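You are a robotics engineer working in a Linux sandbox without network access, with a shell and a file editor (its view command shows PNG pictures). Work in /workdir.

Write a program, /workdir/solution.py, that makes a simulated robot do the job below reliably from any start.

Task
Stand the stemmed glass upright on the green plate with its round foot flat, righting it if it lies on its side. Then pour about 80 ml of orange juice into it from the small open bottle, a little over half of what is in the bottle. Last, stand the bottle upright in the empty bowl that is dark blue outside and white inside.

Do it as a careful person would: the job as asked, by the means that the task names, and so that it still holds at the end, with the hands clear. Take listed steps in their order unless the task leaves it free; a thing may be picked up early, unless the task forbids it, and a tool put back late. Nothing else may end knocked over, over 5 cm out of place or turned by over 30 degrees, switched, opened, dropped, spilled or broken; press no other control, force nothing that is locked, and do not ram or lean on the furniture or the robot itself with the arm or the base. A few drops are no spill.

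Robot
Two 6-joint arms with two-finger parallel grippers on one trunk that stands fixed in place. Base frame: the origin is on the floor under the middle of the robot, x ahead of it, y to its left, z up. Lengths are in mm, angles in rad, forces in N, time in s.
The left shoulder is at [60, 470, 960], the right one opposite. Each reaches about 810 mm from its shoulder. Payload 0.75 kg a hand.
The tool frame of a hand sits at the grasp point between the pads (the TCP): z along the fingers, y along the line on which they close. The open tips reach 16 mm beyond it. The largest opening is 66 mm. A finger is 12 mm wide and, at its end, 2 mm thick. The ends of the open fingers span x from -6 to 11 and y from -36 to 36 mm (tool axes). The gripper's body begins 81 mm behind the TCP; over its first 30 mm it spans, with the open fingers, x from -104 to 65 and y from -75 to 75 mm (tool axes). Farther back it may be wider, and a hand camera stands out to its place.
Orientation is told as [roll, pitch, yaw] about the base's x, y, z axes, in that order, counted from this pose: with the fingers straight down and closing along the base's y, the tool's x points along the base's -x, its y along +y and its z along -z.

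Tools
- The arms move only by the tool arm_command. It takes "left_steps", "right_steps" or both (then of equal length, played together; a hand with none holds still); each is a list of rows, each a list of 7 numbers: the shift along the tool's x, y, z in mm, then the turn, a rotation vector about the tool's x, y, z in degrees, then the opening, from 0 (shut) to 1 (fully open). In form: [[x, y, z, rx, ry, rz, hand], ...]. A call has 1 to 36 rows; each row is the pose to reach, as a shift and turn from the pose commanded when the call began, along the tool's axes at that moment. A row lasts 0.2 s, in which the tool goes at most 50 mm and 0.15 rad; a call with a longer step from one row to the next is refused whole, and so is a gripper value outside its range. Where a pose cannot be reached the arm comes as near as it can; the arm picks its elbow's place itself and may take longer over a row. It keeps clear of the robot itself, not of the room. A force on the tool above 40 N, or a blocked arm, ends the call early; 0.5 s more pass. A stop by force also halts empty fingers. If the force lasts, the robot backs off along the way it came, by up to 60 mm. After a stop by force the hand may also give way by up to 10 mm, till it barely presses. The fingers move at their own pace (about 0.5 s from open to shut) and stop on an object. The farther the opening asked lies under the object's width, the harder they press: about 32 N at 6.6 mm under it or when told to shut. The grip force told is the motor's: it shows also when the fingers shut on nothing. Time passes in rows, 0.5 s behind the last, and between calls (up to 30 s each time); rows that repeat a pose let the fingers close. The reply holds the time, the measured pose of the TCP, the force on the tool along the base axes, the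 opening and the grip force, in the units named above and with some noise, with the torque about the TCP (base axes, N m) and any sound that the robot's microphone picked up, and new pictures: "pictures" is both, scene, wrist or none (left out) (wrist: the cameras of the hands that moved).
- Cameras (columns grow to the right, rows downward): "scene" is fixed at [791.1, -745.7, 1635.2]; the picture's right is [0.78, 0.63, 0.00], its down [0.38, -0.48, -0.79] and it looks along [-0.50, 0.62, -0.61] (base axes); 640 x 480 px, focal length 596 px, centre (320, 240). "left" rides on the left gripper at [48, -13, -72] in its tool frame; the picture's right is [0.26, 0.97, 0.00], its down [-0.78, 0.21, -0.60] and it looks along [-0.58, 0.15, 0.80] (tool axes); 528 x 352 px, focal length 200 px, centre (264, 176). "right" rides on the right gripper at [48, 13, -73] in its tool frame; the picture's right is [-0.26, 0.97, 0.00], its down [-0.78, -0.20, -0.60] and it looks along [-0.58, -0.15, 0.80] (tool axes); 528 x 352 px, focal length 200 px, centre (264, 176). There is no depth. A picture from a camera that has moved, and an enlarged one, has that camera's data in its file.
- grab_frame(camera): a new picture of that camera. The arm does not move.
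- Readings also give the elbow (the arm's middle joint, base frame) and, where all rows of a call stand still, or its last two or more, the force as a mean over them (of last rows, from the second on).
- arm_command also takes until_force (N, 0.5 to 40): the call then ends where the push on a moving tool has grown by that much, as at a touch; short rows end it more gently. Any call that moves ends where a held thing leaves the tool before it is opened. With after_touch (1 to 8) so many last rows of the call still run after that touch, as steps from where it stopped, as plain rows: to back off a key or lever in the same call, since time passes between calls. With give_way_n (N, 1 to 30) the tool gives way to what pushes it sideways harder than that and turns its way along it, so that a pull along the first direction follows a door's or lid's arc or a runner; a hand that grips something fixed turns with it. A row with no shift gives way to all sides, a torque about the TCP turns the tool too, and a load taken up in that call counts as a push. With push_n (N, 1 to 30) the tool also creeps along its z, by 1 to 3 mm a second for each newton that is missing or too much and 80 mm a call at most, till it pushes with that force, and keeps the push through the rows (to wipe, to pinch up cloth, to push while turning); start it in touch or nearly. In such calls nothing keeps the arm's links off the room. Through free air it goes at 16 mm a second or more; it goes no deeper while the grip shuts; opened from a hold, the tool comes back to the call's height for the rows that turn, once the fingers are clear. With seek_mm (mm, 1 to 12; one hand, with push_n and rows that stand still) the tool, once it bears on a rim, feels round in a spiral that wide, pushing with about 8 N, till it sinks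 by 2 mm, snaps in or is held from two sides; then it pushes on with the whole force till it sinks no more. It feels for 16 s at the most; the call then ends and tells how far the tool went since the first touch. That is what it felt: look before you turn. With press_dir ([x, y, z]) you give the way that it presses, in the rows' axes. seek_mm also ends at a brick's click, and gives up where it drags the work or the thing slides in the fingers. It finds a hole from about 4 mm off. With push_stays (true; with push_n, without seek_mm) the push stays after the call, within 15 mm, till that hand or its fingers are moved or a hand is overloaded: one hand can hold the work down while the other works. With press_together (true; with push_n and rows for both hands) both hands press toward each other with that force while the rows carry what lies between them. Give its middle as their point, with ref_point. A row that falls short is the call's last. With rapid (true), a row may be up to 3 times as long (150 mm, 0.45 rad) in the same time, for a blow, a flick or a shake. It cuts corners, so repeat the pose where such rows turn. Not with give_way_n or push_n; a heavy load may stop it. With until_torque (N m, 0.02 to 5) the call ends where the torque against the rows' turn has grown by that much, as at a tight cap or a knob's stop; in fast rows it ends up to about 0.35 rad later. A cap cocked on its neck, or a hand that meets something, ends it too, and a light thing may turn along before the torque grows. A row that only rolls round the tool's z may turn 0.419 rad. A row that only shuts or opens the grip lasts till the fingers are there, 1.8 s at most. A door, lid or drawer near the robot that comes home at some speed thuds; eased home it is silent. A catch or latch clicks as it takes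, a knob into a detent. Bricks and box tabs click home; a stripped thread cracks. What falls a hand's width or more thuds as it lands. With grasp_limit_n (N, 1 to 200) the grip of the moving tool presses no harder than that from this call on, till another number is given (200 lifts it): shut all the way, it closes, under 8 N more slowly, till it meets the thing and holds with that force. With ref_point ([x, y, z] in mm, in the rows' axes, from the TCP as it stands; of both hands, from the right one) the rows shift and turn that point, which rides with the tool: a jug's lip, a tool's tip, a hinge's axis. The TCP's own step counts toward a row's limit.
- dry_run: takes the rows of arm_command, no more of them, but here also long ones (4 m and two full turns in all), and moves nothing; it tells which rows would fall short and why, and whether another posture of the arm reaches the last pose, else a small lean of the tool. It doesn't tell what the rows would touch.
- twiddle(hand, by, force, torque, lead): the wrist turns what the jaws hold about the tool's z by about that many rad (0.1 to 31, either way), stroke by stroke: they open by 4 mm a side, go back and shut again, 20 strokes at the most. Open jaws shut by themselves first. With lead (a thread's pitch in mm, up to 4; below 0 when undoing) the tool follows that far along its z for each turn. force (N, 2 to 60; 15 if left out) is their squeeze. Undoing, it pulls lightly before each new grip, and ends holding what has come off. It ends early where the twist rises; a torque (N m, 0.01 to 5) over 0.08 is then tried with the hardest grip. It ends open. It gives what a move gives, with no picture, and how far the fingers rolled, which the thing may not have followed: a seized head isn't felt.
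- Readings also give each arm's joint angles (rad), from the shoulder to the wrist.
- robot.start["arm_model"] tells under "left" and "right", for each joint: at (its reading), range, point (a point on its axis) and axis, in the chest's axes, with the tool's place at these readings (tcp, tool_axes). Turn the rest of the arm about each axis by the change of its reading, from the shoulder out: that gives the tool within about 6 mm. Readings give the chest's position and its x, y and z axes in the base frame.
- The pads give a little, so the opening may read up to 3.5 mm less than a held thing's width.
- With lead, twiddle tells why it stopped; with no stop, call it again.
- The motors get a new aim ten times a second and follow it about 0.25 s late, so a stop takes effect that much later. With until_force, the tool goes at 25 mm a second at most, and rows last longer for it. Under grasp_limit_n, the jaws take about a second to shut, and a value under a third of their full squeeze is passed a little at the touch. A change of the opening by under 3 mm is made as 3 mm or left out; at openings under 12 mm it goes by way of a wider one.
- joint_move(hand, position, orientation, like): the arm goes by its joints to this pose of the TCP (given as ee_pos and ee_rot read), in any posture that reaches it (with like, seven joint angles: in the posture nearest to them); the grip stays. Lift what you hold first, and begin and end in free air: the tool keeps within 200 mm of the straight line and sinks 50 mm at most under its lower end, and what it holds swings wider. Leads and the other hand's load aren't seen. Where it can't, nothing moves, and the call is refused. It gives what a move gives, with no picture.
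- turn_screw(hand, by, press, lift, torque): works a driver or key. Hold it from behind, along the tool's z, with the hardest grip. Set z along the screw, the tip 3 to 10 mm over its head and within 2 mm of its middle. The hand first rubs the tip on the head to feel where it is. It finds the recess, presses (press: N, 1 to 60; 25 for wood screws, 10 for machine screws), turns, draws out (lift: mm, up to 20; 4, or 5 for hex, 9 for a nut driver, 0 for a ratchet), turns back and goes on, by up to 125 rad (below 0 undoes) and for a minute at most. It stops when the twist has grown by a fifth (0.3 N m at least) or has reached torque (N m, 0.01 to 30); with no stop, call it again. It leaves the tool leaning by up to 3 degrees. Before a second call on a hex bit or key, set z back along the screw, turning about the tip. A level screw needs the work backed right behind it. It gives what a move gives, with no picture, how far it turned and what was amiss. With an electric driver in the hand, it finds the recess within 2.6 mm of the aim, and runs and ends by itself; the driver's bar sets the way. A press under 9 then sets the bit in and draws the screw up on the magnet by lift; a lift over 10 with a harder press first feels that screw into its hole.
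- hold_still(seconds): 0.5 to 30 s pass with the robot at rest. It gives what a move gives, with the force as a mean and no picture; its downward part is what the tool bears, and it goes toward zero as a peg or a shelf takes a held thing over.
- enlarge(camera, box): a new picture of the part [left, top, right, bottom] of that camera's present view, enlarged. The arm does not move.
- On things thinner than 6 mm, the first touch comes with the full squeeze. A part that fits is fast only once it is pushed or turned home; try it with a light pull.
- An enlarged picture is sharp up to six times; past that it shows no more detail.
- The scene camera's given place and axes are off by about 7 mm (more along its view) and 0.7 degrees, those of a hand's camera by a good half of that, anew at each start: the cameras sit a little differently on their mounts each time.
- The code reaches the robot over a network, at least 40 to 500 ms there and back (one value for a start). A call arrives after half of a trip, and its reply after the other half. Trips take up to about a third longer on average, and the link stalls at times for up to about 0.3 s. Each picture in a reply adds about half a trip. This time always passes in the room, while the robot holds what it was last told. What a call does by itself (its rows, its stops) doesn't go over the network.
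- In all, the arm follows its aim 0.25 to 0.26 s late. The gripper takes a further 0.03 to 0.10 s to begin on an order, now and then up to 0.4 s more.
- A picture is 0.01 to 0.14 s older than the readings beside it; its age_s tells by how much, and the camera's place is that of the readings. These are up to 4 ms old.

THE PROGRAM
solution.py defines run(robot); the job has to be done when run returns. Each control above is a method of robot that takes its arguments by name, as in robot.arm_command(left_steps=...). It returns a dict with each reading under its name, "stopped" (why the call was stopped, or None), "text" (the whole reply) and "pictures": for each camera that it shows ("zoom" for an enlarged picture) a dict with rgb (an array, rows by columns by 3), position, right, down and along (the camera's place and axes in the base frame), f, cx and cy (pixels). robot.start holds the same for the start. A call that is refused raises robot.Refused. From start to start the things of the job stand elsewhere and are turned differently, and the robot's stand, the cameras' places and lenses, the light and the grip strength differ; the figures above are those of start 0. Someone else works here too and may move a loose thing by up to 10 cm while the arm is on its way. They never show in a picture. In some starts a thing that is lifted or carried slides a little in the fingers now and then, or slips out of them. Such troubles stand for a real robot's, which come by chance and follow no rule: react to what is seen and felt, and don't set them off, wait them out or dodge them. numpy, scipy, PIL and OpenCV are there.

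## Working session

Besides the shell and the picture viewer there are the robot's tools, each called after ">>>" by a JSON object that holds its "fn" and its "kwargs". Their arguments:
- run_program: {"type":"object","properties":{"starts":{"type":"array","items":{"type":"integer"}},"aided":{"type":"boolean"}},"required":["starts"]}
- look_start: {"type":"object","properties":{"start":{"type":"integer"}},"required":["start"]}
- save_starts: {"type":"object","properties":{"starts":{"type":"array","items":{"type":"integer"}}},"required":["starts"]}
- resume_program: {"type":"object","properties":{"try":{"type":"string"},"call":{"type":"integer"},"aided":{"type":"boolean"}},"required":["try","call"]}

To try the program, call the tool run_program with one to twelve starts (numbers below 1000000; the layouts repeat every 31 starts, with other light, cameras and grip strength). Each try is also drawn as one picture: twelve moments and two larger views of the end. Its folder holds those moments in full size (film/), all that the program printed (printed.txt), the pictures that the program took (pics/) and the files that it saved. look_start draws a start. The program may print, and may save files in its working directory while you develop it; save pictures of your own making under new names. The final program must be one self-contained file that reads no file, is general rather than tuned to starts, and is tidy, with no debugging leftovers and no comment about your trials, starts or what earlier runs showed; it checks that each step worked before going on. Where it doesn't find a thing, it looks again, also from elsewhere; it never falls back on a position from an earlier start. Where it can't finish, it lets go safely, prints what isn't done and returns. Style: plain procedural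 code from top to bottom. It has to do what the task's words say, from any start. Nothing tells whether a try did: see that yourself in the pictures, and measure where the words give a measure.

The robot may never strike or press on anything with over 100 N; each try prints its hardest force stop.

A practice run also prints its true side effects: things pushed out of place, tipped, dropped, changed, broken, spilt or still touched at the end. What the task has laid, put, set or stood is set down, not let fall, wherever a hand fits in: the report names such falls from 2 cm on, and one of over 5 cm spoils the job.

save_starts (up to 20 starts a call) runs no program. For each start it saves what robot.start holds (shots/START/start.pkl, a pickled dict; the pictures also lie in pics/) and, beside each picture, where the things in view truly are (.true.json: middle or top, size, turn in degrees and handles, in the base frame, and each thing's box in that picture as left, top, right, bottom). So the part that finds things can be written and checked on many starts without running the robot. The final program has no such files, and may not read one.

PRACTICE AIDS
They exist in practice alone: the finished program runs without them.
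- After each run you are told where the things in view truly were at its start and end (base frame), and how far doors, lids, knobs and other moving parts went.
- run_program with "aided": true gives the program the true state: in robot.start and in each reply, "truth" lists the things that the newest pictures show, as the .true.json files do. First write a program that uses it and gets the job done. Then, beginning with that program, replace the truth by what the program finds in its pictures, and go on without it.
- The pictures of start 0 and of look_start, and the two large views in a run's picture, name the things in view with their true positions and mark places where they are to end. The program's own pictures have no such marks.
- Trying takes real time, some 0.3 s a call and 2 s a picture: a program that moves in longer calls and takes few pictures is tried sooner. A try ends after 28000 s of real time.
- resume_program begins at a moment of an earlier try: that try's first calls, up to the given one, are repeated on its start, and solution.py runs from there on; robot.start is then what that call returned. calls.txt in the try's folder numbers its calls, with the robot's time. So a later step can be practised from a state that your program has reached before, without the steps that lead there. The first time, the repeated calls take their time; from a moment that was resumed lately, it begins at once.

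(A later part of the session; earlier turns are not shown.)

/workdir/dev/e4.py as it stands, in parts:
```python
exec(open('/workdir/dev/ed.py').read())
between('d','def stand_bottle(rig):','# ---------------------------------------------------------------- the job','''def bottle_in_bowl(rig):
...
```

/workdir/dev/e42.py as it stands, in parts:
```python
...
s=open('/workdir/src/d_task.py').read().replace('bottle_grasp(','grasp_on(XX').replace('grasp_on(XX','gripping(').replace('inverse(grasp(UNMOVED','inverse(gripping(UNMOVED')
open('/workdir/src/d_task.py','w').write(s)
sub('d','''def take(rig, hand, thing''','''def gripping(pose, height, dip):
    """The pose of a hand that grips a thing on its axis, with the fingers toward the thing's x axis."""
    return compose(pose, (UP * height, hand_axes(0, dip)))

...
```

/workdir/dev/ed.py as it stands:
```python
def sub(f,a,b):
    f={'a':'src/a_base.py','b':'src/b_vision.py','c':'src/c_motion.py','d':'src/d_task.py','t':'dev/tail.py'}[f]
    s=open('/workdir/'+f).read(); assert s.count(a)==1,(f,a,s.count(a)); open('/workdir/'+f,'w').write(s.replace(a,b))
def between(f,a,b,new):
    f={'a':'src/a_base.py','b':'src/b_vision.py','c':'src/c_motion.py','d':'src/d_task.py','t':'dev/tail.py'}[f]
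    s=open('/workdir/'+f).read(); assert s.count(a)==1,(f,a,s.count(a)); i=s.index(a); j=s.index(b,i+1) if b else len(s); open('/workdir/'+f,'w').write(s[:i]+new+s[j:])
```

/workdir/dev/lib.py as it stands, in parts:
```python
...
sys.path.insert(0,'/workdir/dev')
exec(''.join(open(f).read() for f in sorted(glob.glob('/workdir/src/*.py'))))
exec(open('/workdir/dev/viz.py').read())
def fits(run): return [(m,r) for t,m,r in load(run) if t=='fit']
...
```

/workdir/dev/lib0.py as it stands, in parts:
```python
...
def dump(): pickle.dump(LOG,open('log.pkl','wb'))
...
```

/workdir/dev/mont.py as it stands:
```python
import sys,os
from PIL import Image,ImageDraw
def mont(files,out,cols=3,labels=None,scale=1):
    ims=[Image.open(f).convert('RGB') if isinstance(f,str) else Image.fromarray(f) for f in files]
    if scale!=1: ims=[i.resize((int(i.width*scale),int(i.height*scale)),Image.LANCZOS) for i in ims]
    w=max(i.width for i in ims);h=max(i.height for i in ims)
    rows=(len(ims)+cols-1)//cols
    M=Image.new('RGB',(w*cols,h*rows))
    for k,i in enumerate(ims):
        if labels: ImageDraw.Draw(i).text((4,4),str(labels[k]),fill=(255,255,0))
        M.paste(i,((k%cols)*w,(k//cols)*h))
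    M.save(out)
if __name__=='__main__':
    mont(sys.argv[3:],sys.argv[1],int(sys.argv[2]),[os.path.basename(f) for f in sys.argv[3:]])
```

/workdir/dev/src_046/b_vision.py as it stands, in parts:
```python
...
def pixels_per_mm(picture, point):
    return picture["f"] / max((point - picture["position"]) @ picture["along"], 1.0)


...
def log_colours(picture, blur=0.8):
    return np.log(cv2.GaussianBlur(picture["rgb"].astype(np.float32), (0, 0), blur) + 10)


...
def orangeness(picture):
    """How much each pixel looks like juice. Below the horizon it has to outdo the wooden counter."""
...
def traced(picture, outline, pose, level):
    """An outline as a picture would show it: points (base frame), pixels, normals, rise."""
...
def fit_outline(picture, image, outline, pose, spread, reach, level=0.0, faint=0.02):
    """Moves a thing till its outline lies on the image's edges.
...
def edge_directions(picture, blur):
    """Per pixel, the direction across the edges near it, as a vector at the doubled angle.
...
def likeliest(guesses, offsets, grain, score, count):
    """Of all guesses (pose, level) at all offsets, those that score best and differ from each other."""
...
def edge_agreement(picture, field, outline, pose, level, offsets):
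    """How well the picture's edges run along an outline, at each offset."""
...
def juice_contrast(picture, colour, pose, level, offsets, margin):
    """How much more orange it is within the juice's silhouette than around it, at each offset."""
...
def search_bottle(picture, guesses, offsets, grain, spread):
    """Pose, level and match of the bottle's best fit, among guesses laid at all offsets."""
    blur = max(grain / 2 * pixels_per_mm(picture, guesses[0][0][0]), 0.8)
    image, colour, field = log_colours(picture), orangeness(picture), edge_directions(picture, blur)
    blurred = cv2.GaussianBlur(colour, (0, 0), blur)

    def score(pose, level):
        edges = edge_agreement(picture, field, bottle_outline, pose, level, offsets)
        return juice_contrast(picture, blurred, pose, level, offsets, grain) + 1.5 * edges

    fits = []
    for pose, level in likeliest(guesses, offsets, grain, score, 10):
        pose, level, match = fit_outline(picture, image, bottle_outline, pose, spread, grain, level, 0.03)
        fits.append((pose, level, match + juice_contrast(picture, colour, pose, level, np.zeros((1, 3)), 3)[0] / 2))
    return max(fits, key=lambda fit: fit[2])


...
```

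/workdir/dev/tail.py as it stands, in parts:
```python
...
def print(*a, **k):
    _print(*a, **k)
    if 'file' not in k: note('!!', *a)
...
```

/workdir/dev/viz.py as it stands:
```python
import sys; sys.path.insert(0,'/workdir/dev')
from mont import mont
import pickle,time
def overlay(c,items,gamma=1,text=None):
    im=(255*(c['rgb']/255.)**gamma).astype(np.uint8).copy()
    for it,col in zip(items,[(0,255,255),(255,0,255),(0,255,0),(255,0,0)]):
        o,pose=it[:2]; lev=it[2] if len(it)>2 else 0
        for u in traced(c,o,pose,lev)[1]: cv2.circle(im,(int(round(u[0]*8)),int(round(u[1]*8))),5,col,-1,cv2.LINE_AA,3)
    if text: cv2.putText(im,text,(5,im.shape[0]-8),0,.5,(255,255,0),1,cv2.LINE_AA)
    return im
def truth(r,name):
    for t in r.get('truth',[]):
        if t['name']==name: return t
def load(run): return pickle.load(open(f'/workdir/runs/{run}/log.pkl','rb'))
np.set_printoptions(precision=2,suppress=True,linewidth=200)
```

```bash
cd /workdir && awk '/pass_bottle<stand_bottle|stand_bottle/{f=1} f' runs/051_start830183/dbg.txt | cut -c1-175 | grep -vE "touch_down" | head -90
```

```text
   v66 seek_dish<stand_bottle dish bowl [555.6  -5.8 885. ] tilt 0.3 az -82 yaw 0.0 level 0.0 m 0.00 (0.5s) 
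#188 316.2 move_joints<pass_bottle r at [ 201.2   57.7 1077.9] err [  1.1  -2.9 -10.8] [-1.2  0.3 -0.3] F [ -3. -15.  -0.] w 47.0 31.6 q4,5 0.01 -0.41  
   v67 note_slide<note_slide search bottle [ 200.1   57.6 1040.1] tilt 1.2 az 71 yaw 75.3 level 28.1 m 1.01 (0.4s) 
   SLIDE False tcp in thing [ 0.6  0.  38.7] dip 5.4 -> seen [ 0.4  0.7 38.6] dip 5.6
#191 321.6 move_joints<pass_bottle l at [ 225.8  170.  1178.9] err [-2.5  1.2 -6.1] [ 1.1  0.8 -0.2] F [-6.  4. -5.] w 66.1 0.1 q4,5 1.00 1.35  
   v68 pass_bottle<stand_bottle search bottle [ 203.1   56.1 1046.1] tilt 4.3 az 151 yaw 77.3 level 27.2 m 0.81 (0.8s) 
#194 326.8 take<take_bottle l at [ 214.1  130.3 1162.3] err [ 3.2 -1.4 -6.4] [ 0.6  0.7 -0.2] F [ 9. -3.  7.] w 66.1 0.1 q4,5 0.97 1.10  
#195 327.9 settle<take l at [ 211.8  130.6 1163.6] err [  4.   -2.5 -11.5] [ 1.6  1.2 -0.2] F [ 8. -5.  2.] w 66.1 0.1 q4,5 0.96 1.10  
   v69 take<take_bottle search bottle [ 199.5   58.9 1048.7] tilt 2.5 az 125 yaw 73.5 level 27.2 m 0.75 (0.6s) 
#198 331.1 take<take_bottle l at [ 207.8  102.8 1142.7] err [-0.2  2.4 -9.3] [ 1.   0.3 -0. ] F [-6. 10. -5.] w 66.1 0.1 q4,5 1.00 1.08  
#199 332.1 settle<take l at [ 209.2   99.8 1152.8] err [ 0.9  1.8 -8.4] [1.  0.3 0.1] F [-5.  7. -6.] w 66.1 0.1 q4,5 1.01 1.08  
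   v70 take<take_bottle search bottle [ 200.1   46.4 1062.5] tilt 6.2 az 151 yaw 68.8 level 27.2 m 0.53 (0.5s) 
#202 335.4 run_up<take l at [ 209.6  108.4 1179.3] err [-0.6  0.9 -6.9] [0.7 0.6 0.2] F [-10.   6.  -9.] w 66.1 0.1 q4,5 0.99 1.20  
#203 336.6 run_up<take l at [ 204.    89.  1171.6] err [ 0.3  2.1 -2.1] [0.3 0.3 0. ] F [1. 3. 4.] w 66.1 0.0 q4,5 0.99 1.13  
#204 337.6 settle<take l at [ 204.7   88.5 1166.7] err [ 0.4  2.  -1.2] [ 0.3 -0.1 -0.2] F [1. 1. 6.] w 66.1 0.1 q4,5 0.98 1.13  
   v71 take<take_bottle search bottle [ 197.4   38.1 1074.9] tilt 5.0 az 147 yaw 68.4 level 27.2 m 0.34 (0.4s) 
!! While standing the bottle in the bowl: the bottle is not where it was.
#208 342.4 withdraw<recover l at [ 205.6   88.2 1175.3] err [ 1.3  1.7 -6.5] [ 0.7  0.2 -0. ] F [-8.  8. -8.] w 66.1 0.0 q4,5 0.96 1.14  
#209 345.5 glide_in_reach<withdraw l at [ 241.6  182.9 1247.1] err [  6.1  -2.9 -12.3] [ 1.4  1.3 -0.1] F [ 0. -3. -8.] w 66.1 0.1 q4,5 1.01 1.58  
#210 347.5 move_joints<rest l at [ 231.8  298.5 1166.6] err [ 1.8 -1.5 -3.4] [ 0.6  0.8 -0.1] F [ 7. -4. 12.] w 66.1 0.0 q4,5 0.00 1.43  
#211 349.2 glide_in_reach<recover r at [ 202.9   65.6 1119.6] err [  2.8   5.  -30.4] [-3.5  0.8 -0.3] F [  2.   0. -12.] w 47.0 32.3 q4,5 0.01 -0.24  
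#212 351.1 move_joints<rest r at [ 231.1 -257.  1166.3] err [ 1.1  3.  -3.7] [-0.6  0.6  0.2] F [7. 9. 3.] w 47.0 31.8 q4,5 0.00 -0.21  
   v72 seek_dish<stand_bottle dish bowl [555.6  -5.9 885.1] tilt 0.3 az -83 yaw 0.0 level 0.0 m 0.00 (0.5s) 
#214 353.7 move_joints<pass_bottle r at [ 201.3   57.2 1078.2] err [  1.2  -3.4 -10.5] [-1.3  0.6 -0.1] F [ -2. -13.   0.] w 47.0 31.8 q4,5 -0.00 -0.41  
   v73 note_slide<note_slide search bottle [ 200.7   57.2 1040.7] tilt 1.0 az 54 yaw 75.1 level 28.1 m 1.00 (0.5s) 
   SLIDE False tcp in thing [ 0.6  0.  38.7] dip 5.4 -> seen [ 0.5  0.7 38.6] dip 5.6
#217 359.2 move_joints<pass_bottle l at [ 228.   169.1 1180.1] err [-2.1  1.5 -5.9] [ 1.   0.6 -0.1] F [-6.  4. -4.] w 66.1 0.1 q4,5 1.00 1.36  
   v74 pass_bottle<stand_bottle search bottle [ 198.8   56.3 1046.5] tilt 6.0 az -8 yaw 67.9 level 27.2 m 0.81 (0.9s) 
#220 364.8 take<take_bottle l at [ 239.4  123.6 1161.9] err [ 0.4  1.7 -6.6] [0.9 0.2 0.6] F [-9.  7. -7.] w 66.1 0.3 q4,5 1.04 1.39  
#221 365.7 settle<take l at [ 239.3  121.2 1169.5] err [ 0.6  0.9 -5.5] [1.  0.2 0.4] F [-10.   7.  -8.] w 66.1 0.0 q4,5 1.05 1.41  
   v75 take<take_bottle search bottle [ 200.6   52.7 1044.3] tilt 2.3 az 100 yaw 76.1 level 27.2 m 0.54 (0.5s) 
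#224 369.2 take<take_bottle l at [ 213.    92.5 1137. ] err [  3.6  -2.6 -10.2] [ 1.4  0.8 -0.5] F [11. -9.  5.] w 66.1 0.1 q4,5 1.01 1.03  
#225 370.3 settle<take l at [ 209.4   94.7 1146.7] err [  3.7  -2.9 -10.6] [ 1.4  0.7 -0.2] F [11. -9.  7.] w 66.1 0.0 q4,5 1.01 1.02  
   v76 take<take_bottle search bottle [ 189.6   42.3 1060.9] tilt 2.8 az 34 yaw 69.7 level 27.2 m 0.50 (0.4s) 
#228 373.4 run_up<take l at [ 211.1  106.8 1179.1] err [-0.9  1.3 -7.3] [ 1.1 -0.1 -0. ] F [-9.  6. -9.] w 66.1 0.1 q4,5 1.03 1.24  
#229 374.6 run_up<take l at [ 205.3   87.2 1171.8] err [ 1.3  2.2 -2.6] [ 0.7 -0.3 -0.1] F [1. 1. 5.] w 66.1 0.0 q4,5 1.03 1.18  
#230 375.5 settle<take l at [ 206.6   81.9 1164. ] err [ 0.3  1.9 -2.2] [ 0.3 -0.1  0. ] F [1. 1. 5.] w 66.1 0.1 q4,5 1.04 1.17  
   v77 take<take_bottle search bottle [ 192.9   33.5 1066.1] tilt 2.1 az 63 yaw 67.5 level 27.2 m 0.32 (0.3s) 
!! While standing the bottle in the bowl: the bottle is not where it was.
#234 380.3 withdraw<recover l at [ 206.6   81.7 1172. ] err [ 0.3  1.7 -7.1] [0.7 0.3 0.2] F [-9.  9. -7.] w 66.1 0.0 q4,5 1.03 1.18  
#235 383.5 glide_in_reach<withdraw l at [ 251.4  176.1 1241. ] err [  6.8  -2.8 -12.2] [1.3 1.4 0.1] F [-3. -2. -9.] w 66.1 0.1 q4,5 1.07 1.61  
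#236 385.4 move_joints<rest l at [ 231.5  297.9 1165.9] err [ 1.5 -2.1 -4.1] [ 0.9  0.8 -0. ] F [ 6. -4. 11.] w 66.1 0.1 q4,5 -0.00 1.43  
#237 387.3 glide_in_reach<recover r at [ 201.3   65.4 1120.3] err [  1.2   4.8 -29.7] [-3.1  0.8 -0.1] F [ -1.   2. -11.] w 47.0 31.4 q4,5 0.01 -0.25  
#238 389.2 move_joints<rest r at [ 231.2 -256.5 1165.2] err [ 1.2  3.5 -4.8] [-1.1  0.7  0.2] F [5. 8. 5.] w 47.0 32.1 q4,5 0.03 -0.21  
   v78 seek_dish<stand_bottle dish bowl [555.6  -5.9 885.1] tilt 0.3 az -82 yaw 0.0 level 0.0 m 0.00 (0.5s) 
#240 391.8 move_joints<pass_bottle r at [ 201.3   57.1 1078.1] err [  1.2  -3.5 -10.6] [-1.5  0.4 -0.1] F [ -4. -13.   0.] w 47.0 31.6 q4,5 -0.00 -0.40  
   v79 note_slide<note_slide search bottle [ 201.3   56.8 1040.5] tilt 1.3 az 69 yaw 74.9 level 28.1 m 1.01 (0.4s) 
   SLIDE False tcp in thing [ 0.6  0.  38.7] dip 5.4 -> seen [ 0.6  0.7 38.6] dip 5.5
#243 397.1 move_joints<pass_bottle l at [ 227.9  169.5 1178.7] err [-2.4  1.5 -6.7] [ 1.2  0.6 -0.1] F [-7.  5. -6.] w 66.1 0.1 q4,5 1.00 1.35  
   v80 pass_bottle<stand_bottle search bottle [ 203.2   56.  1046.6] tilt 3.3 az 145 yaw 77.6 level 27.2 m 0.82 (0.9s) 
#246 402.5 take<take_bottle l at [ 215.3  130.1 1163.2] err [ 2.3 -1.1 -6.2] [ 0.8  0.5 -0.2] F [ 9. -5.  6.] w 66.1 0.0 q4,5 0.97 1.11  
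#247 403.5 settle<take l at [ 214.   129.8 1166.4] err [ 3.2 -2.4 -9.1] [ 1.1  0.7 -0. ] F [ 4. -5.  0.] w 66.1 0.2 q4,5 0.96 1.10  
   v81 take<take_bottle search bottle [ 199.9   58.3 1049.3] tilt 2.3 az 130 yaw 73.3 level 27.2 m 0.69 (0.6s) 
#250 406.8 take<take_bottle l at [ 207.5  101.3 1145.4] err [-1.   2.  -7.3] [1.2 0.3 0.1] F [-7.  9. -5.] w 66.1 0.1 q4,5 0.99 1.09  
#251 407.7 settle<take l at [ 207.5   98.9 1153.1] err [-2.   1.6 -7. ] [ 1.   0.5 -0.2] F [-9.  8. -6.] w 66.1 0.0 q4,5 1.01 1.09  
   v82 take<take_bottle search bottle [ 200.9   46.3 1063. ] tilt 5.6 az 154 yaw 70.6 level 27.2 m 0.53 (0.5s) 
#254 410.7 run_up<take l at [ 214.5  105.9 1174.2] err [  2.4  -1.8 -10.9] [ 1.1  0.9 -0.3] F [-6.  3. -9.] w 66.1 0.1 q4,5 0.98 1.16  
#255 411.9 run_up<take l at [ 206.9   87.2 1169.8] err [ 0.6  0.4 -2.9] [ 0.3  0.1 -0.4] F [-0.  4.  2.] w 66.1 0.0 q4,5 0.98 1.09  
#256 412.8 settle<take l at [ 206.9   87.  1166.6] err [ 3.  -0.8 -2.4] [ 0.5  0.1 -0. ] F [ 4. -2.  6.] w 66.1 0.0 q4,5 0.97 1.08  
#257 413.8 settle<take l at [ 205.    87.1 1159.5] err [ 3.6 -1.9 -9. ] [1.4 0.6 0.3] F [ 8. -6.  7.] w 66.1 0.1 q4,5 0.97 1.07  
#258 414.8 settle<take l at [ 203.5   86.9 1161. ] err [  2.6  -3.2 -14.1] [1.8 1.1 0.1] F [-0. -2. -4.] w 66.1 0.1 q4,5 0.98 1.08  
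   v83 take<take_bottle search bottle [ 203.8   33.7 1059.6] tilt 5.7 az 157 yaw 72.4 level 27.2 m 0.38 (0.4s) 
!! While standing the bottle in the bowl: the bottle is not where it was.
#262 419.6 withdraw<recover l at [ 202.8   87.2 1168.2] err [  1.9  -2.9 -14.9] [ 1.6  1.2 -0.1] F [-2.  1. -9.] w 66.1 0.0 q4,5 0.97 1.09  
#263 422.8 glide_in_reach<withdraw l at [ 234.6  189.1 1246.6] err [  5.8  -2.6 -11.8] [1.4 1.4 0.2] F [-2. -3. -8.] w 66.1 0.0 q4,5 1.03 1.55  
#264 424.7 move_joints<rest l at [ 231.4  297.9 1166.3] err [ 1.4 -2.1 -3.7] [ 0.8  0.8 -0.2] F [ 7. -5. 10.] w 66.1 0.0 q4,5 0.00 1.43  
#265 426.4 glide_in_reach<recover r at [ 201.3   65.7 1118.8] err [  1.2   5.1 -31.2] [-3.5  0.7  0.1] F [  1.   1. -11.] w 47.0 32.2 q4,5 -0.01 -0.23  
#266 428.4 move_joints<rest r at [ 231.7 -256.9 1165.2] err [ 1.7  3.1 -4.8] [-0.9  0.8  0.2] F [6. 6. 6.] w 47.0 31.8 q4,5 -0.02 -0.21  
   v84 seek_dish<stand_bottle dish bowl [555.6  -5.8 884.9] tilt 0.3 az -83 yaw 0.0 level 0.0 m 0.00 (0.5s) 
#268 430.9 move_joints<pass_bottle r at [ 200.8   57.7 1078.2] err [  0.7  -2.9 -10.5] [-1.5  0.2 -0.1] F [ -2. -14.  -0.] w 47.0 31.9 q4,5 0.00 -0.40  
   v85 note_slide<note_slide search bottle [ 200.7   56.9 1040.5] tilt 1.4 az 77 yaw 75.2 level 28.1 m 1.00 (0.4s) 
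   SLIDE False tcp in thing [ 0.6  0.  38.7] dip 5.4 -> seen [ 0.8  0.6 38.6] dip 5.6
#271 436.3 move_joints<pass_bottle l at [ 227.8  170.4 1179.1] err [-1.7  1.7 -6.1] [ 1.1  0.6 -0.1] F [-7.  5. -4.] w 66.1 0.0 q4,5 1.01 1.35  
   v86 pass_bottle<stand_bottle search bottle [ 199.4   55.9 1046.6] tilt 5.5 az -3 yaw 68.1 level 27.2 m 0.79 (0.9s) 
#274 441.9 take<take_bottle l at [ 238.5  125.7 1160.9] err [-0.1  2.9 -7.4] [0.9 0.4 0.7] F [-10.   7.  -7.] w 66.1 0.0 q4,5 1.04 1.38  
#275 442.9 settle<take l at [ 239.2  121.5 1167.4] err [ 0.5  1.5 -8.3] [1.  0.7 0.5] F [-10.   7.  -8.] w 66.1 0.0 q4,5 1.05 1.40  
   v87 take<take_bottle search bottle [ 199.9   52.7 1044.2] tilt 2.4 az 98 yaw 75.9 level 27.2 m 0.56 (0.6s) 
#278 446.5 take<take_bottle l at [ 213.    92.5 1136.1] err [  4.1  -2.7 -10.9] [ 1.3  1.  -0.3] F [11. -8.  5.] w 66.1 0.1 q4,5 1.02 1.03  
#279 447.7 settle<take l at [ 208.9   94.4 1145.8] err [  4.1  -3.5 -12.1] [ 1.6  1.1 -0.2] F [ 7. -6.  1.] w 66.1 0.1 q4,5 1.02 1.02  
   v88 take<take_bottle search bottle [ 197.7   55.3 1046.7] tilt 2.4 az 64 yaw 75.0 level 27.2 m 0.53 (0.4s) 
#282 451.4 settle<take l at [ 195.6   63.2 1133.2] err [ 0.5  1.5 -6.2] [ 1.2  0.2 -0.2] F [-3.  7. -2.] w 66.1 0.0 q4,5 1.02 0.90  
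#283 452.6 settle<take l at [ 197.5   58.5 1126.7] err [-1.1  1.7 -6.9] [ 1.   0.4 -0.2] F [-5.  8. -3.] w 66.1 0.1 q4,5 1.04 0.90  
#284 453.5 settle<take l at [ 198.1   57.9 1125.9] err [-2.1  1.3 -8.4] [ 0.9  0.6 -0.1] F [-8. 10. -5.] w 66.1 0.0 q4,5 1.04 0.90  
#285 455.1 set_grip<set_grip l at [ 197.8   57.7 1126.1] err [-2.4  1.1 -8.2] [ 0.9  0.6 -0.4] F [-8. 12.  1.] w 47.0 32.9 q4,5 1.04 0.90  
#286 456.6 withdraw<pass_bottle r at [ 201.2   60.6 1077.9] err [  1.1   0.  -18.8] [-2.1  0.5  0.1] F [-3. -4. -5.] w 66.1 0.1 q4,5 -0.01 -0.38  
#287 459.6 glide_in_reach<withdraw r at [ 171.   -50.7 1115.8] err [  1.4   4.2 -10.3] [-1.6  0.4  0. ] F [ 5. 14. -1.] w 66.1 0.1 q4,5 -0.01 -0.30  
#288 461.1 move_joints<rest r at [ 230.9 -257.3 1167. ] err [ 0.9  2.7 -3. ] [-0.6  0.5  0.3] F [7. 9. 4.] w 66.1 0.2 q4,5 -0.01 -0.21  
#289 463.2 move_joints<stand_bottle l at [ 554.    -6.7 1083.2] err [ -1.6  -0.9 -13.8] [ 0.8  1.  -0.3] F [-19.  18.  -3.] w 47.0 33.0 q4,5 0.01 0.62  
#290 466.1 move_joints<watch r at [ 417.8 -201.9 1209.7] err [-0.6  0.8 -5.3] [-0.5  0.6 -0.2] F [-17.  -9. -18.] w 66.1 0.0 q4,5 0.15 1.71  
   HELD bottle tcp in thing [ 0.6  0.  79.2] dip 31.0 lean 0.0
```

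```bash
cd /workdir && awk '/HELD bottle/{f=1} f' runs/051_start395573/dbg.txt | cut -c1-175 | grep -vE "touch_down" | head -40; cat dev/vm.py
```

```text
   HELD bottle tcp in thing [-0.9  0.  79.3] dip 52.2 lean 0.0
   v100 steer<stand_in dish bowl [435.4 -38.4 906.5] tilt 2.9 az -167 yaw 90.0 level 0.0 m 0.00 (0.3s) 
   v101 steer<stand_in search bottle [ 428.   -41.1 1010.9] tilt 0.9 az -52 yaw 30.1 level 28.8 m 0.77 (0.9s) 
#237 475.2 settle<steer l at [ 410.   -37.5 1042.7] err [  0.   -2.8 -28.1] [ 2.5  1.7 -0.2] F [ 15. -23.   6.] w 47.2 31.9 q4,5 0.00 0.99  
#238 476.8 settle<steer l at [ 411.   -35.8 1052.7] err [  1.6  -3.1 -35.7] [ 3.2  2.  -0.1] F [ 4. -8. -0.] w 47.2 31.6 q4,5 -0.00 1.00  
#239 478.1 settle<steer l at [ 409.5  -35.9 1062.4] err [  1.7  -3.4 -33.6] [ 2.9  2.  -0.1] F [  7. -10.   0.] w 47.2 31.7 q4,5 0.00 0.99  
   v102 steer<stand_in dish bowl [435.  -37.7 900.4] tilt 0.1 az -70 yaw 0.0 level 0.0 m 0.00 (0.6s) 
   v103 steer<stand_in search bottle [435.  -38.  987.9] tilt 0.2 az 86 yaw 33.5 level 28.8 m 0.67 (0.7s) 
#243 484.1 settle<steer l at [ 409.4  -34.3 1018.6] err [  1.6  -1.9 -29. ] [2.5 1.8 0.1] F [ 15. -20.   4.] w 47.2 32.0 q4,5 0.00 0.83  
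#244 485.4 settle<steer l at [ 409.3  -34.4 1018.7] err [  1.2  -0.5 -24.9] [2.  1.6 0.2] F [ 6. -8. -0.] w 47.2 31.6 q4,5 0.00 0.83  
#245 486.6 settle<steer l at [ 409.   -34.1 1018.6] err [  0.4   1.2 -20.9] [1.8 1.2 0.1] F [-4.  5.  0.] w 47.2 31.9 q4,5 0.00 0.83  
#246 487.9 settle<steer l at [ 409.3  -35.3 1022.4] err [  0.    1.6 -13.1] [ 1.3  0.8 -0.1] F [-12.  18.  -2.] w 47.2 31.5 q4,5 0.00 0.84  
   v104 steer<stand_in dish bowl [435.3 -37.9 899.4] tilt 0.2 az 180 yaw 90.0 level 0.0 m 0.00 (0.1s) 
   v105 steer<stand_in search bottle [438.5 -35.8 944. ] tilt 2.1 az 131 yaw 29.3 level 28.8 m 0.59 (0.7s) 
#250 493.5 settle<stand_in l at [ 408.   -39.5 1003.2] err [ 0.   1.7 -5.9] [ 0.7  0.5 -0.1] F [ 3. -3.  6.] w 47.2 31.8 q4,5 0.00 0.83  
#251 495.1 settle<stand_in l at [407.8 -39.6 995.7] err [-0.2  2.  -6.6] [0.8 0.3 0.1] F [ 4. -4.  6.] w 47.2 31.8 q4,5 -0.00 0.83  
   touch -1.8 aim [-1.2  1.3 -1.3]
#258 504.7 withdraw<stand_in l at [407.2 -40.1 986.5] err [ -0.8   1.5 -15.1] [1.1 0.7 0.1] F [-11.  15.  -5.] w 66.1 0.1 q4,5 0.00 0.82  
#259 508.2 glide_in_reach<withdraw l at [ 370.2   13.2 1090.3] err [  2.9  -5.  -25.1] [ 2.1  1.4 -0. ] F [ 5. -8. -2.] w 66.1 0.1 q4,5 0.00 1.05  
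#260 510.3 move_joints<rest l at [ 232.4  296.7 1167.7] err [ 2.4 -3.3 -2.3] [ 0.4  0.5 -0.1] F [ 4. -7.  8.] w 66.1 0.0 q4,5 0.00 1.42  
   v106 bottle_in_bowl<stand_bottle dish bowl [434.5 -38.3 900.7] tilt 0.2 az 13 yaw 90.0 level 0.0 m 0.00 (0.5s) 
   v107 bottle_in_bowl<stand_bottle search bottle [442.  -34.3 908. ] tilt 0.3 az 143 yaw 27.1 level 19.3 m 0.52 (0.5s) 
#264 518.6 move_joints<rest r at [ 231.  -257.2 1165.7] err [ 1.   2.8 -4.3] [-0.8  0.9  0.1] F [4. 7. 6.] w 66.1 0.0 q4,5 0.05 -0.21  
!! Done: the glass stands on the plate with about 81 ml in it, the bottle in the bowl.
"vm.py run_dir first last [cols] [scale]: montage of overlays"
import sys,glob; sys.path.insert(0,'/workdir/dev')
from mont import mont
d=sys.argv[1]; d=sorted(glob.glob('/workdir/runs/*'))[int(d)] if d.startswith('-') else glob.glob(f'/workdir/runs/{d}')[0]
sel=sys.argv[2]
ids=list(range(int(sel.split('-')[0]),int(sel.split('-')[1])+1)) if '-' in sel else list(map(int,sel.split(',')))
import os
fs=[f for f in (f'{d}/v{i:03d}.jpg' for i in ids) if os.path.exists(f)]
mont(fs,'/workdir/dev/v.png',int(sys.argv[3]) if len(sys.argv)>3 else 3,None,float(sys.argv[4]) if len(sys.argv)>4 else 1)
```

```bash
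cd /workdir && python dev/vm.py 051_start830183 68,69,70,71,76,88 3 0.8
```

```text
(no output)
```

View /workdir/dev/v.png

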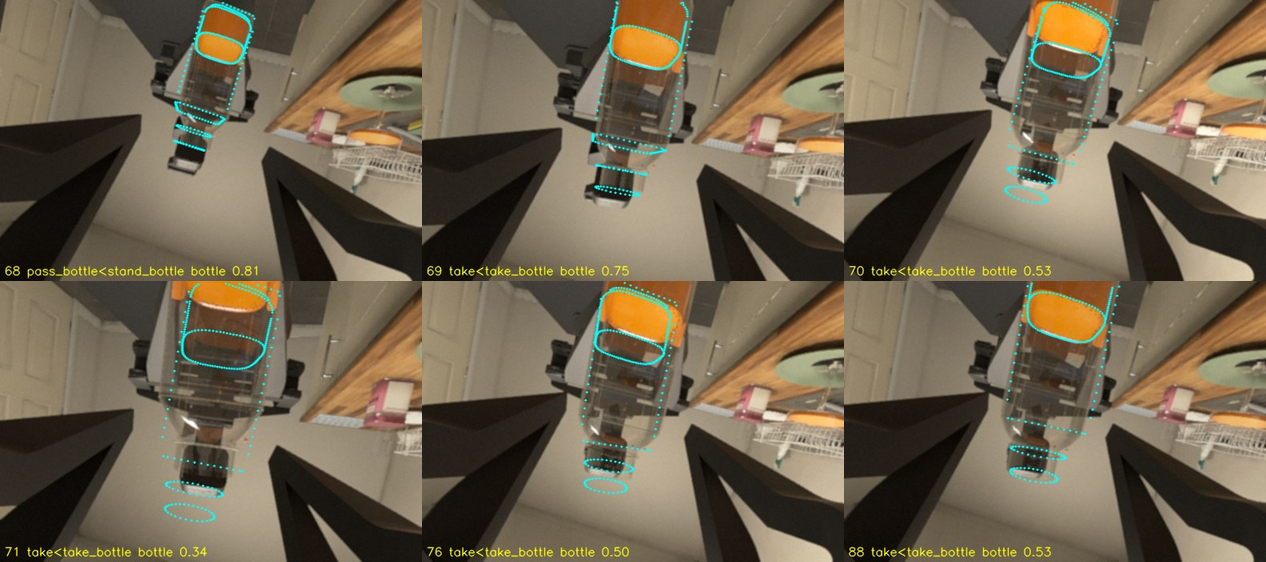

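```bash
cd /workdir && cat dev/lib.py | head -30; nproc; cat > dev/t71.py <<'EOF'
import sys,pickle,glob
src=''.join(open(f).read() for f in sorted(glob.glob('/workdir/src/*.py')))
exec(src)
np.set_printoptions(precision=1,suppress=True,linewidth=200)
log=pickle.load(open('/workdir/runs/051_start830183/log.pkl','rb'))
for k,a,r in log:
    if k=='fit' and a['v'] in (69,70,76,82,88,71):
        picture=a['picture']; guesses,offsets,grain,spread=a['args']
        blur = max(grain / 2 * pixels_per_mm(picture, guesses[0][0][0]), 0.8)
        image, colour, field = log_colours(picture), orangeness(picture), edge_directions(picture, blur)
        blurred = cv2.GaussianBlur(colour, (0, 0), blur)
        def score(pose, level):
            edges = edge_agreement(picture, field, bottle_outline, pose, level, offsets)
            return juice_contrast(picture, blurred, pose, level, offsets, grain) + 1.5 * edges
        print('v',a['v'],'guess',guesses[0][0][0])
        for pose, level in likeliest(guesses, offsets, grain, score, 10)+guesses[:1]:
            p, level, match = fit_outline(picture, image, bottle_outline, pose, spread, grain, level, 0.03)
            t=traced(picture,bottle_outline,p,level)
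            print('  ',pose[0],'->',p[0],'m %.2f c %.2f seen %.2f'%(match,juice_contrast(picture, colour, p, level, np.zeros((1, 3)), 3)[0],len(t[0])/t[4]))
        cv2.imwrite('/workdir/dev/o%d.png'%a['v'],np.hstack([picture['rgb'][...,::-1],cv2.cvtColor((colour*255).astype(np.uint8),cv2.COLOR_GRAY2BGR)]))
EOF
python dev/t71.py; python -c "
import cv2,numpy as np
cv2.imwrite('/workdir/dev/v.png',np.vstack([cv2.resize(cv2.imread('/workdir/dev/o%d.png'%k),(1056,352)) for k in (70,76)]))"
```

```text
import sys,glob,pickle,time
sys.path.insert(0,'/workdir/dev')
exec(''.join(open(f).read() for f in sorted(glob.glob('/workdir/src/*.py'))))
exec(open('/workdir/dev/viz.py').read())
def fits(run): return [(m,r) for t,m,r in load(run) if t=='fit']
def show(items,cols=3,scale=1,out='/workdir/dev/v.png'): mont(items,out,cols,None,scale)
def desc(f): 
    p,l,m=f; z=p[1][:,2]
    return '%s tilt %.1f az %.0f yaw %.1f lev %.1f m %.2f'%(p[0].round(1),angle(z,UP),azimuth_of(z),azimuth_of(p[1][:,0])%90,l,m)
def magnified(pic,box,k,gamma=.7):
    x0,y0,x1,y1=box
    rgb=cv2.resize((255*(pic['rgb'][y0:y1,x0:x1]/255)**gamma).astype(np.uint8),None,fx=k,fy=k,interpolation=cv2.INTER_CUBIC)
    return dict(pic,rgb=rgb,f=pic['f']*k,cx=(pic['cx']-x0)*k,cy=(pic['cy']-y0)*k)
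def around(pic,outline,pose,level,size=640,pad=12):
    u=traced(pic,outline,pose,level)[1]; H,W=pic['rgb'].shape[:2]
    lo=np.maximum(u.min(0)-pad,0).astype(int); hi=np.minimum(u.max(0)+pad,[W,H]).astype(int)
    return magnified(pic,(*lo,*hi),size/(hi-lo).max())
def over(pic,outline,pose,level=0,size=640,text=None):
    c=around(pic,outline,pose,level,size); im=c['rgb'].copy()
    for u in traced(c,outline,pose,level)[1]: cv2.circle(im,(int(round(u[0]*8)),int(round(u[1]*8))),9,(0,255,255),-1,cv2.LINE_AA,3)
    if text: cv2.putText(im,text,(5,im.shape[0]-8),0,.5,(255,255,0),1,cv2.LINE_AA)
    return im
2
v 69 guess [ 203.1   56.1 1046.1]
   [ 200.1   53.1 1046.1] -> [ 199.5   58.8 1048.7] m 0.43 c 0.58 seen 0.81
   [ 203.1   62.1 1049.1] -> [ 199.4   58.8 1048.7] m 0.43 c 0.57 seen 0.81
   [ 200.1   29.1 1034.1] -> [ 201.7   33.5 1035. ] m 0.31 c 0.49 seen 0.87
   [ 200.1   44.1 1040.1] -> [ 203.7   40.8 1039. ] m 0.30 c 0.45 seen 0.85
   [ 203.1   68.1 1064.1] -> [ 202.2   70.3 1066.5] m 0.29 c 0.51 seen 0.96
   [ 191.1   23.1 1031.1] -> [ 192.4   34.9 1033.8] m 0.35 c 0.47 seen 0.83
   [ 203.1   20.1 1028.1] -> [ 200.4   31.9 1034. ] m 0.31 c 0.51 seen 0.87
   [ 200.1   56.1 1055.1] -> [ 199.5   58.9 1048.7] m 0.46 c 0.58 seen 0.81
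   [ 197.1   35.1 1040.1] -> [ 201.3   34.6 1039.3] m 0.31 c 0.44 seen 0.91
   [ 203.1   71.1 1055.1] -> [ 199.4   58.7 1048.7] m 0.43 c 0.57 seen 0.81
   [ 203.1   56.1 1046.1] -> [ 199.4   58.8 1048.7] m 0.43 c 0.57 seen 0.81
v 70 guess [ 199.5   58.9 1048.7]
   [ 197.5   56.9 1068.7] -> [ 197.    56.3 1067.8] m 0.24 c 0.48 seen 0.92
   [ 199.5   46.9 1062.7] -> [ 200.1   46.4 1062.5] m 0.34 c 0.37 seen 0.95
   [ 199.5   56.9 1046.7] -> [ 198.7   55.2 1045.9] m 0.30 c 0.36 seen 0.70
   [ 195.5   50.9 1064.7] -> [ 193.3   52.6 1064.4] m 0.27 c 0.42 seen 0.90
   [ 197.5   42.9 1058.7] -> [ 197.3   42.  1058.9] m 0.30 c 0.37 seen 0.95
   [ 201.5   52.9 1066.7] -> [ 200.6   49.4 1065.3] m 0.28 c 0.35 seen 0.96
   [ 199.5   50.9 1042.7] -> [ 201.6   46.8 1040.9] m 0.28 c 0.31 seen 0.71
   [ 191.5   44.9 1060.7] -> [ 193.9   48.6 1062.4] m 0.28 c 0.41 seen 0.91
   [ 199.5   62.9 1048.7] -> [ 198.5   62.1 1050. ] m 0.28 c 0.32 seen 0.68
   [ 199.5   64.9 1062.7] -> [ 200.9   67.5 1065.3] m 0.21 c 0.35 seen 0.77
   [ 199.5   58.9 1048.7] -> [ 201.1   59.9 1049.2] m 0.28 c 0.32 seen 0.70
v 71 guess [ 200.1   46.4 1062.5]
   [ 198.1   38.4 1070.5] -> [ 198.1   39.9 1069.2] m 0.20 c 0.21 seen 0.78
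   [ 200.1   42.4 1066.5] -> [ 198.4   41.  1066.3] m 0.22 c 0.20 seen 0.77
   [ 200.1   44.4 1074.5] -> [ 199.7   43.4 1072.3] m 0.21 c 0.23 seen 0.79
   [ 198.1   36.4 1062.5] -> [ 199.5   41.4 1063.5] m 0.23 c 0.20 seen 0.75
   [ 198.1   38.4 1076.5] -> [ 197.4   38.1 1074.9] m 0.21 c 0.26 seen 0.91
   [ 200.1   50.4 1072.5] -> [ 200.    50.5 1071.8] m 0.20 c 0.15 seen 0.76
   [ 200.1   32.4 1072.5] -> [ 198.    29.7 1071. ] m 0.13 c 0.18 seen 0.96
   [ 202.1   58.4 1048.5] -> [ 203.9   52.4 1046.2] m 0.21 c 0.13 seen 0.53
   [ 194.1   34.4 1072.5] -> [ 189.8   32.8 1070.8] m 0.21 c 0.22 seen 0.91
   [ 194.1   40.4 1064.5] -> [ 194.5   38.  1064. ] m 0.21 c 0.13 seen 0.76
   [ 200.1   46.4 1062.5] -> [ 199.5   41.4 1063.5] m 0.24 c 0.20 seen 0.75
v 76 guess [ 200.6   52.7 1044.3]
   [ 198.6   56.7 1046.3] -> [ 198.7   55.7 1047.2] m 0.30 c 0.39 seen 0.73
   [ 198.6   48.7 1042.3] -> [ 197.9   50.9 1043.6] m 0.28 c 0.40 seen 0.72
   [ 198.6   62.7 1048.3] -> [ 198.8   55.6 1047.2] m 0.30 c 0.38 seen 0.73
   [ 198.6   42.7 1040.3] -> [ 198.8   43.2 1039.9] m 0.29 c 0.33 seen 0.74
   [ 198.6   54.7 1064.3] -> [ 198.1   53.  1066. ] m 0.26 c 0.42 seen 0.98
   [ 198.6   60.7 1060.3] -> [ 196.2   62.7 1059.7] m 0.20 c 0.40 seen 0.77
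   [ 192.6   44.7 1060.3] -> [ 189.6   42.3 1060.9] m 0.34 c 0.31 seen 0.99
   [ 200.6   66.7 1060.3] -> [ 201.    68.8 1060.9] m 0.21 c 0.34 seen 0.76
   [ 196.6   50.7 1048.3] -> [ 198.7   55.6 1047.2] m 0.30 c 0.39 seen 0.73
   [ 194.6   48.7 1064.3] -> [ 192.    48.4 1063.2] m 0.29 c 0.34 seen 0.98
   [ 200.6   52.7 1044.3] -> [ 202.6   48.1 1042.9] m 0.27 c 0.29 seen 0.73
v 82 guess [ 199.9   58.3 1049.3]
   [ 199.9   50.3 1065.3] -> [ 200.8   46.1 1063. ] m 0.35 c 0.36 seen 0.96
   [ 197.9   56.3 1069.3] -> [ 195.8   55.9 1068.2] m 0.24 c 0.44 seen 0.94
   [ 199.9   54.3 1045.3] -> [ 198.8   55.1 1046.6] m 0.33 c 0.39 seen 0.71
   [ 199.9   44.3 1061.3] -> [ 200.9   46.3 1063. ] m 0.35 c 0.36 seen 0.96
   [ 193.9   48.3 1063.3] -> [ 194.7   47.7 1062.8] m 0.29 c 0.41 seen 0.93
   [ 199.9   60.3 1049.3] -> [ 202.5   59.4 1049.8] m 0.28 c 0.33 seen 0.71
   [ 199.9   62.3 1063.3] -> [ 200.6   67.1 1065.7] m 0.21 c 0.37 seen 0.77
   [ 199.9   48.3 1043.3] -> [ 197.8   50.2 1042.6] m 0.27 c 0.36 seen 0.70
   [ 191.9   42.3 1059.3] -> [ 191.9   42.6 1059.9] m 0.26 c 0.40 seen 0.95
   [ 199.9   38.3 1055.3] -> [ 196.4   37.2 1055.7] m 0.30 c 0.36 seen 0.95
   [ 199.9   58.3 1049.3] -> [ 202.5   59.3 1049.7] m 0.28 c 0.33 seen 0.71
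v 88 guess [ 199.9   52.7 1044.2]
   [ 197.9   56.7 1046.2] -> [ 198.6   55.2 1047. ] m 0.31 c 0.38 seen 0.73
   [ 197.9   50.7 1042.2] -> [ 197.6   50.6 1043.3] m 0.28 c 0.42 seen 0.73
   [ 197.9   54.7 1064.2] -> [ 198.1   55.1 1065. ] m 0.27 c 0.46 seen 0.97
   [ 199.9   62.7 1050.2] -> [ 201.3   57.  1048.1] m 0.28 c 0.34 seen 0.73
   [ 197.9   40.7 1038.2] -> [ 198.5   42.5 1039.4] m 0.30 c 0.36 seen 0.74
   [ 199.9   62.7 1060.2] -> [ 200.7   61.8 1060.1] m 0.22 c 0.39 seen 0.78
   [ 197.9   50.7 1048.2] -> [ 197.7   55.3 1046.7] m 0.33 c 0.39 seen 0.73
   [ 199.9   32.7 1036.2] -> [ 198.4   42.  1039.1] m 0.30 c 0.36 seen 0.74
   [ 197.9   44.7 1044.2] -> [ 198.5   42.  1042.4] m 0.27 c 0.30 seen 0.76
   [ 197.9   56.7 1056.2] -> [ 198.    55.5 1056.3] m 0.19 c 0.45 seen 0.79
   [ 199.9   52.7 1044.2] -> [ 197.7   50.7 1043.4] m 0.28 c 0.42 seen 0.73
```

View /workdir/dev/v.png

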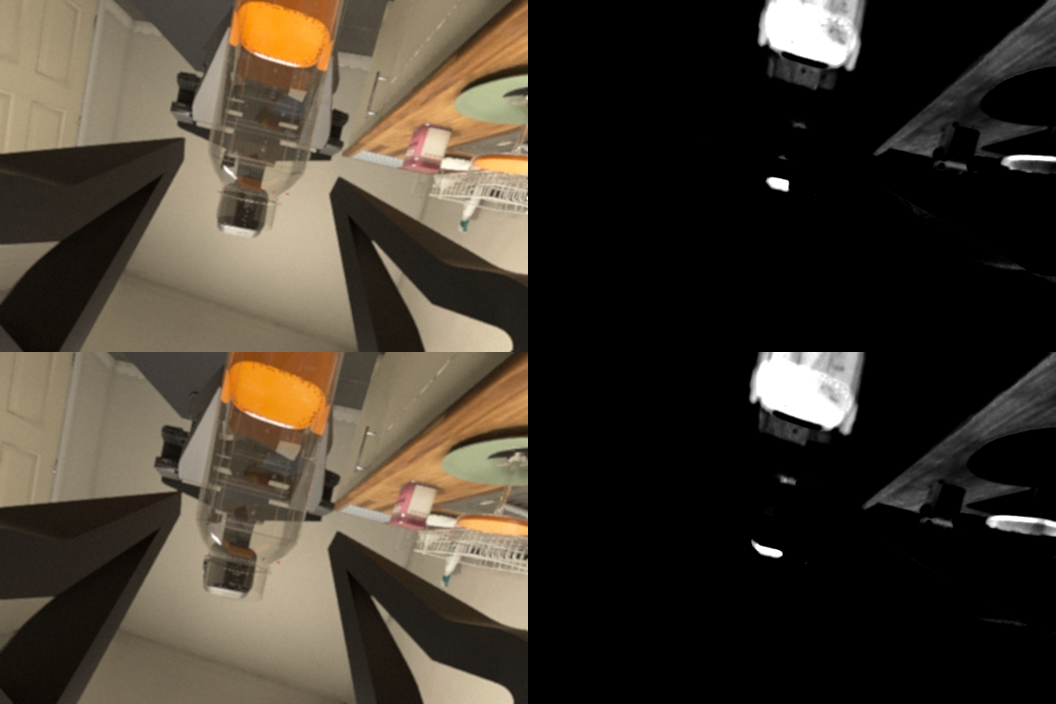

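```bash
cd /workdir && python - <<'EOF'
exec(open('/workdir/dev/ed.py').read())
sub('b','''        fits.append((pose, level, match + juice_contrast(picture, colour, pose, level, np.zeros((1, 3)), 3)[0] / 2))
''','''        match += juice_contrast(picture, colour, pose, level, np.zeros((1, 3)), 3)[0] / 2
        shown, *_, count = traced(picture, bottle_outline, pose, level)
        fits.append((pose, level, match / max(len(shown) / count, 0.7)))
''')
sub('b','''    """Pose, level and match of the bottle's best fit, among guesses laid at all offsets."""
''','''    """Pose, level and match of the bottle's best fit, among guesses laid at all offsets.

    Up to a point, what lies beyond the picture's border does not count against a fit.
    """
''')
EOF
cat > dev/t72.py <<'EOF'
import sys,pickle,glob
src=''.join(open(f).read() for f in sorted(glob.glob('/workdir/src/*.py')))
exec(src)
cv2.setNumThreads(1)
np.set_printoptions(precision=1,suppress=True,linewidth=200)
out=[]
for d in (sorted(glob.glob('/workdir/runs/04[2-5]_*'))+sorted(glob.glob('/workdir/runs/051_*')))[int(sys.argv[1])::2]:
    prev=None
    for k,a,r in pickle.load(open(d+'/log.pkl','rb')):
        if k=='fit' and a['outline']=='bottle_outline' and 'measure' not in a['who']:
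            picture=a['picture']; t=traced(picture,bottle_outline,r['pose'],r['level']); old_seen=len(t[0])/t[4]
            g=a['args'][0][0]; t=traced(picture,bottle_outline,*g); 
            if min(old_seen,len(t[0])/t[4])>0.995 and not a['who'].startswith('take'): continue
            p,l,m=search_bottle(picture,*a['args']); t=traced(picture,bottle_outline,p,l)
            out.append((d[14:],a['v'],a['who'],g[0][0],r['pose'][0],p[0],r['match'],m,old_seen,len(t[0])/t[4]))
pickle.dump(out,open('/workdir/dev/reg%s.pkl'%sys.argv[1],'wb'))
EOF
(OMP_NUM_THREADS=1 python dev/t72.py 0 & OMP_NUM_THREADS=1 python dev/t72.py 1; wait); python - <<'EOF'
import pickle,numpy as np,collections
np.set_printoptions(precision=1,suppress=True,linewidth=200)
o=pickle.load(open('/workdir/dev/reg0.pkl','rb'))+pickle.load(open('/workdir/dev/reg1.pkl','rb'))
print(len(o))
c=collections.defaultdict(list)
for e in o: c[e[2]].append(e[6:])
for k,v in c.items():
    v=np.array(v); print(k.ljust(34),len(v),'old min %.2f new min %.2f seen min %.2f'%(v[:,0].min(),v[:,1].min(),v[:,3].min()))
for e in o:
    if np.linalg.norm(e[4]-e[5])>1.5: print(e[0],e[1],e[2],'old-guess',e[4]-e[3],'new-guess',e[5]-e[3],'m %.2f %.2f seen %.2f %.2f'%e[6:])
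print('low matches that rose:')
for e in o:
    if e[6]<0.5 and e[7]>e[6]+.02: print(e[0],e[1],e[2],'m %.2f %.2f seen %.2f %.2f'%e[6:])
EOF
```

```text
339
take<take_bottle                   241 old min 0.32 new min 0.43 seen min 0.68
pass_bottle<stand_bottle           18 old min 0.53 new min 0.66 seen min 0.76
seek_bottle<pick_bottle            6 old min 0.26 new min 0.32 seen min 0.49
note_slide<note_slide              73 old min 0.67 new min 0.67 seen min 0.87
pick_bottle<serve_juice            1 old min 0.74 new min 0.75 seen min 0.99
042_start259535 67 take<take_bottle old-guess [-5.  -8.  -5.8] new-guess [-0.9 -1.6 -1. ] m 0.57 0.75 seen 0.76 0.76
042_start854878 20 seek_bottle<pick_bottle old-guess [-3.8  7.3  0.4] new-guess [-28.9  23.5  -8. ] m 0.29 0.39 seen 0.78 0.50
042_start854878 26 take<take_bottle old-guess [ 0.6 -1.9  0.4] new-guess [-0.5 -3.9  1.9] m 0.74 0.79 seen 0.95 0.94
043_start147946 66 take<take_bottle old-guess [-3.4 -5.3 -1.1] new-guess [-1.3  0.5  2. ] m 0.64 0.70 seen 0.92 0.89
044_start95696 31 take<take_bottle old-guess [ 2.6  0.  -2. ] new-guess [-0.3  0.9 -1.8] m 0.63 0.67 seen 0.95 0.91
051_start830183 70 take<take_bottle old-guess [  0.7 -12.5  13.8] new-guess [-0.8 -3.7 -2.8] m 0.53 0.68 seen 0.95 0.70
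051_start830183 71 take<take_bottle old-guess [-2.7 -8.3 12.3] new-guess [-0.6 -5.   1. ] m 0.34 0.45 seen 0.91 0.75
051_start830183 76 take<take_bottle old-guess [-11.  -10.4  16.6] new-guess [-1.9  3.   2.9] m 0.50 0.67 seen 0.99 0.73
051_start830183 77 take<take_bottle old-guess [ 3.2 -8.8  5.2] new-guess [9.2 5.2 4.1] m 0.32 0.43 seen 0.80 0.73
051_start830183 82 take<take_bottle old-guess [  0.9 -12.   13.7] new-guess [-1.1 -3.2 -2.7] m 0.53 0.74 seen 0.96 0.71
042_start751651 78 pass_bottle<stand_bottle old-guess [-8.5 -1.7  5.8] new-guess [-7.5  3.2  9. ] m 0.77 0.85 seen 0.94 0.90
043_start805939 19 take<take_bottle old-guess [ 3.   0.1 -3.1] new-guess [-1.3 -1.2 -3.3] m 0.60 0.62 seen 0.99 0.96
043_start805939 60 note_slide<note_slide old-guess [ -3.6 -12.8  -0.1] new-guess [ -6.2 -20.7  -1. ] m 0.70 0.71 seen 1.00 0.87
low matches that rose:
042_start854878 20 seek_bottle<pick_bottle m 0.29 0.39 seen 0.78 0.50
042_start854878 21 seek_bottle<pick_bottle m 0.30 0.43 seen 0.49 0.49
042_start854878 22 seek_bottle<pick_bottle m 0.26 0.32 seen 0.81 0.81
051_start830183 71 take<take_bottle m 0.34 0.45 seen 0.91 0.75
051_start830183 76 take<take_bottle m 0.50 0.67 seen 0.99 0.73
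051_start830183 77 take<take_bottle m 0.32 0.43 seen 0.80 0.73
051_start830183 83 take<take_bottle m 0.38 0.47 seen 0.81 0.81
043_start582926 85 take<take_bottle m 0.44 0.63 seen 0.68 0.68
```

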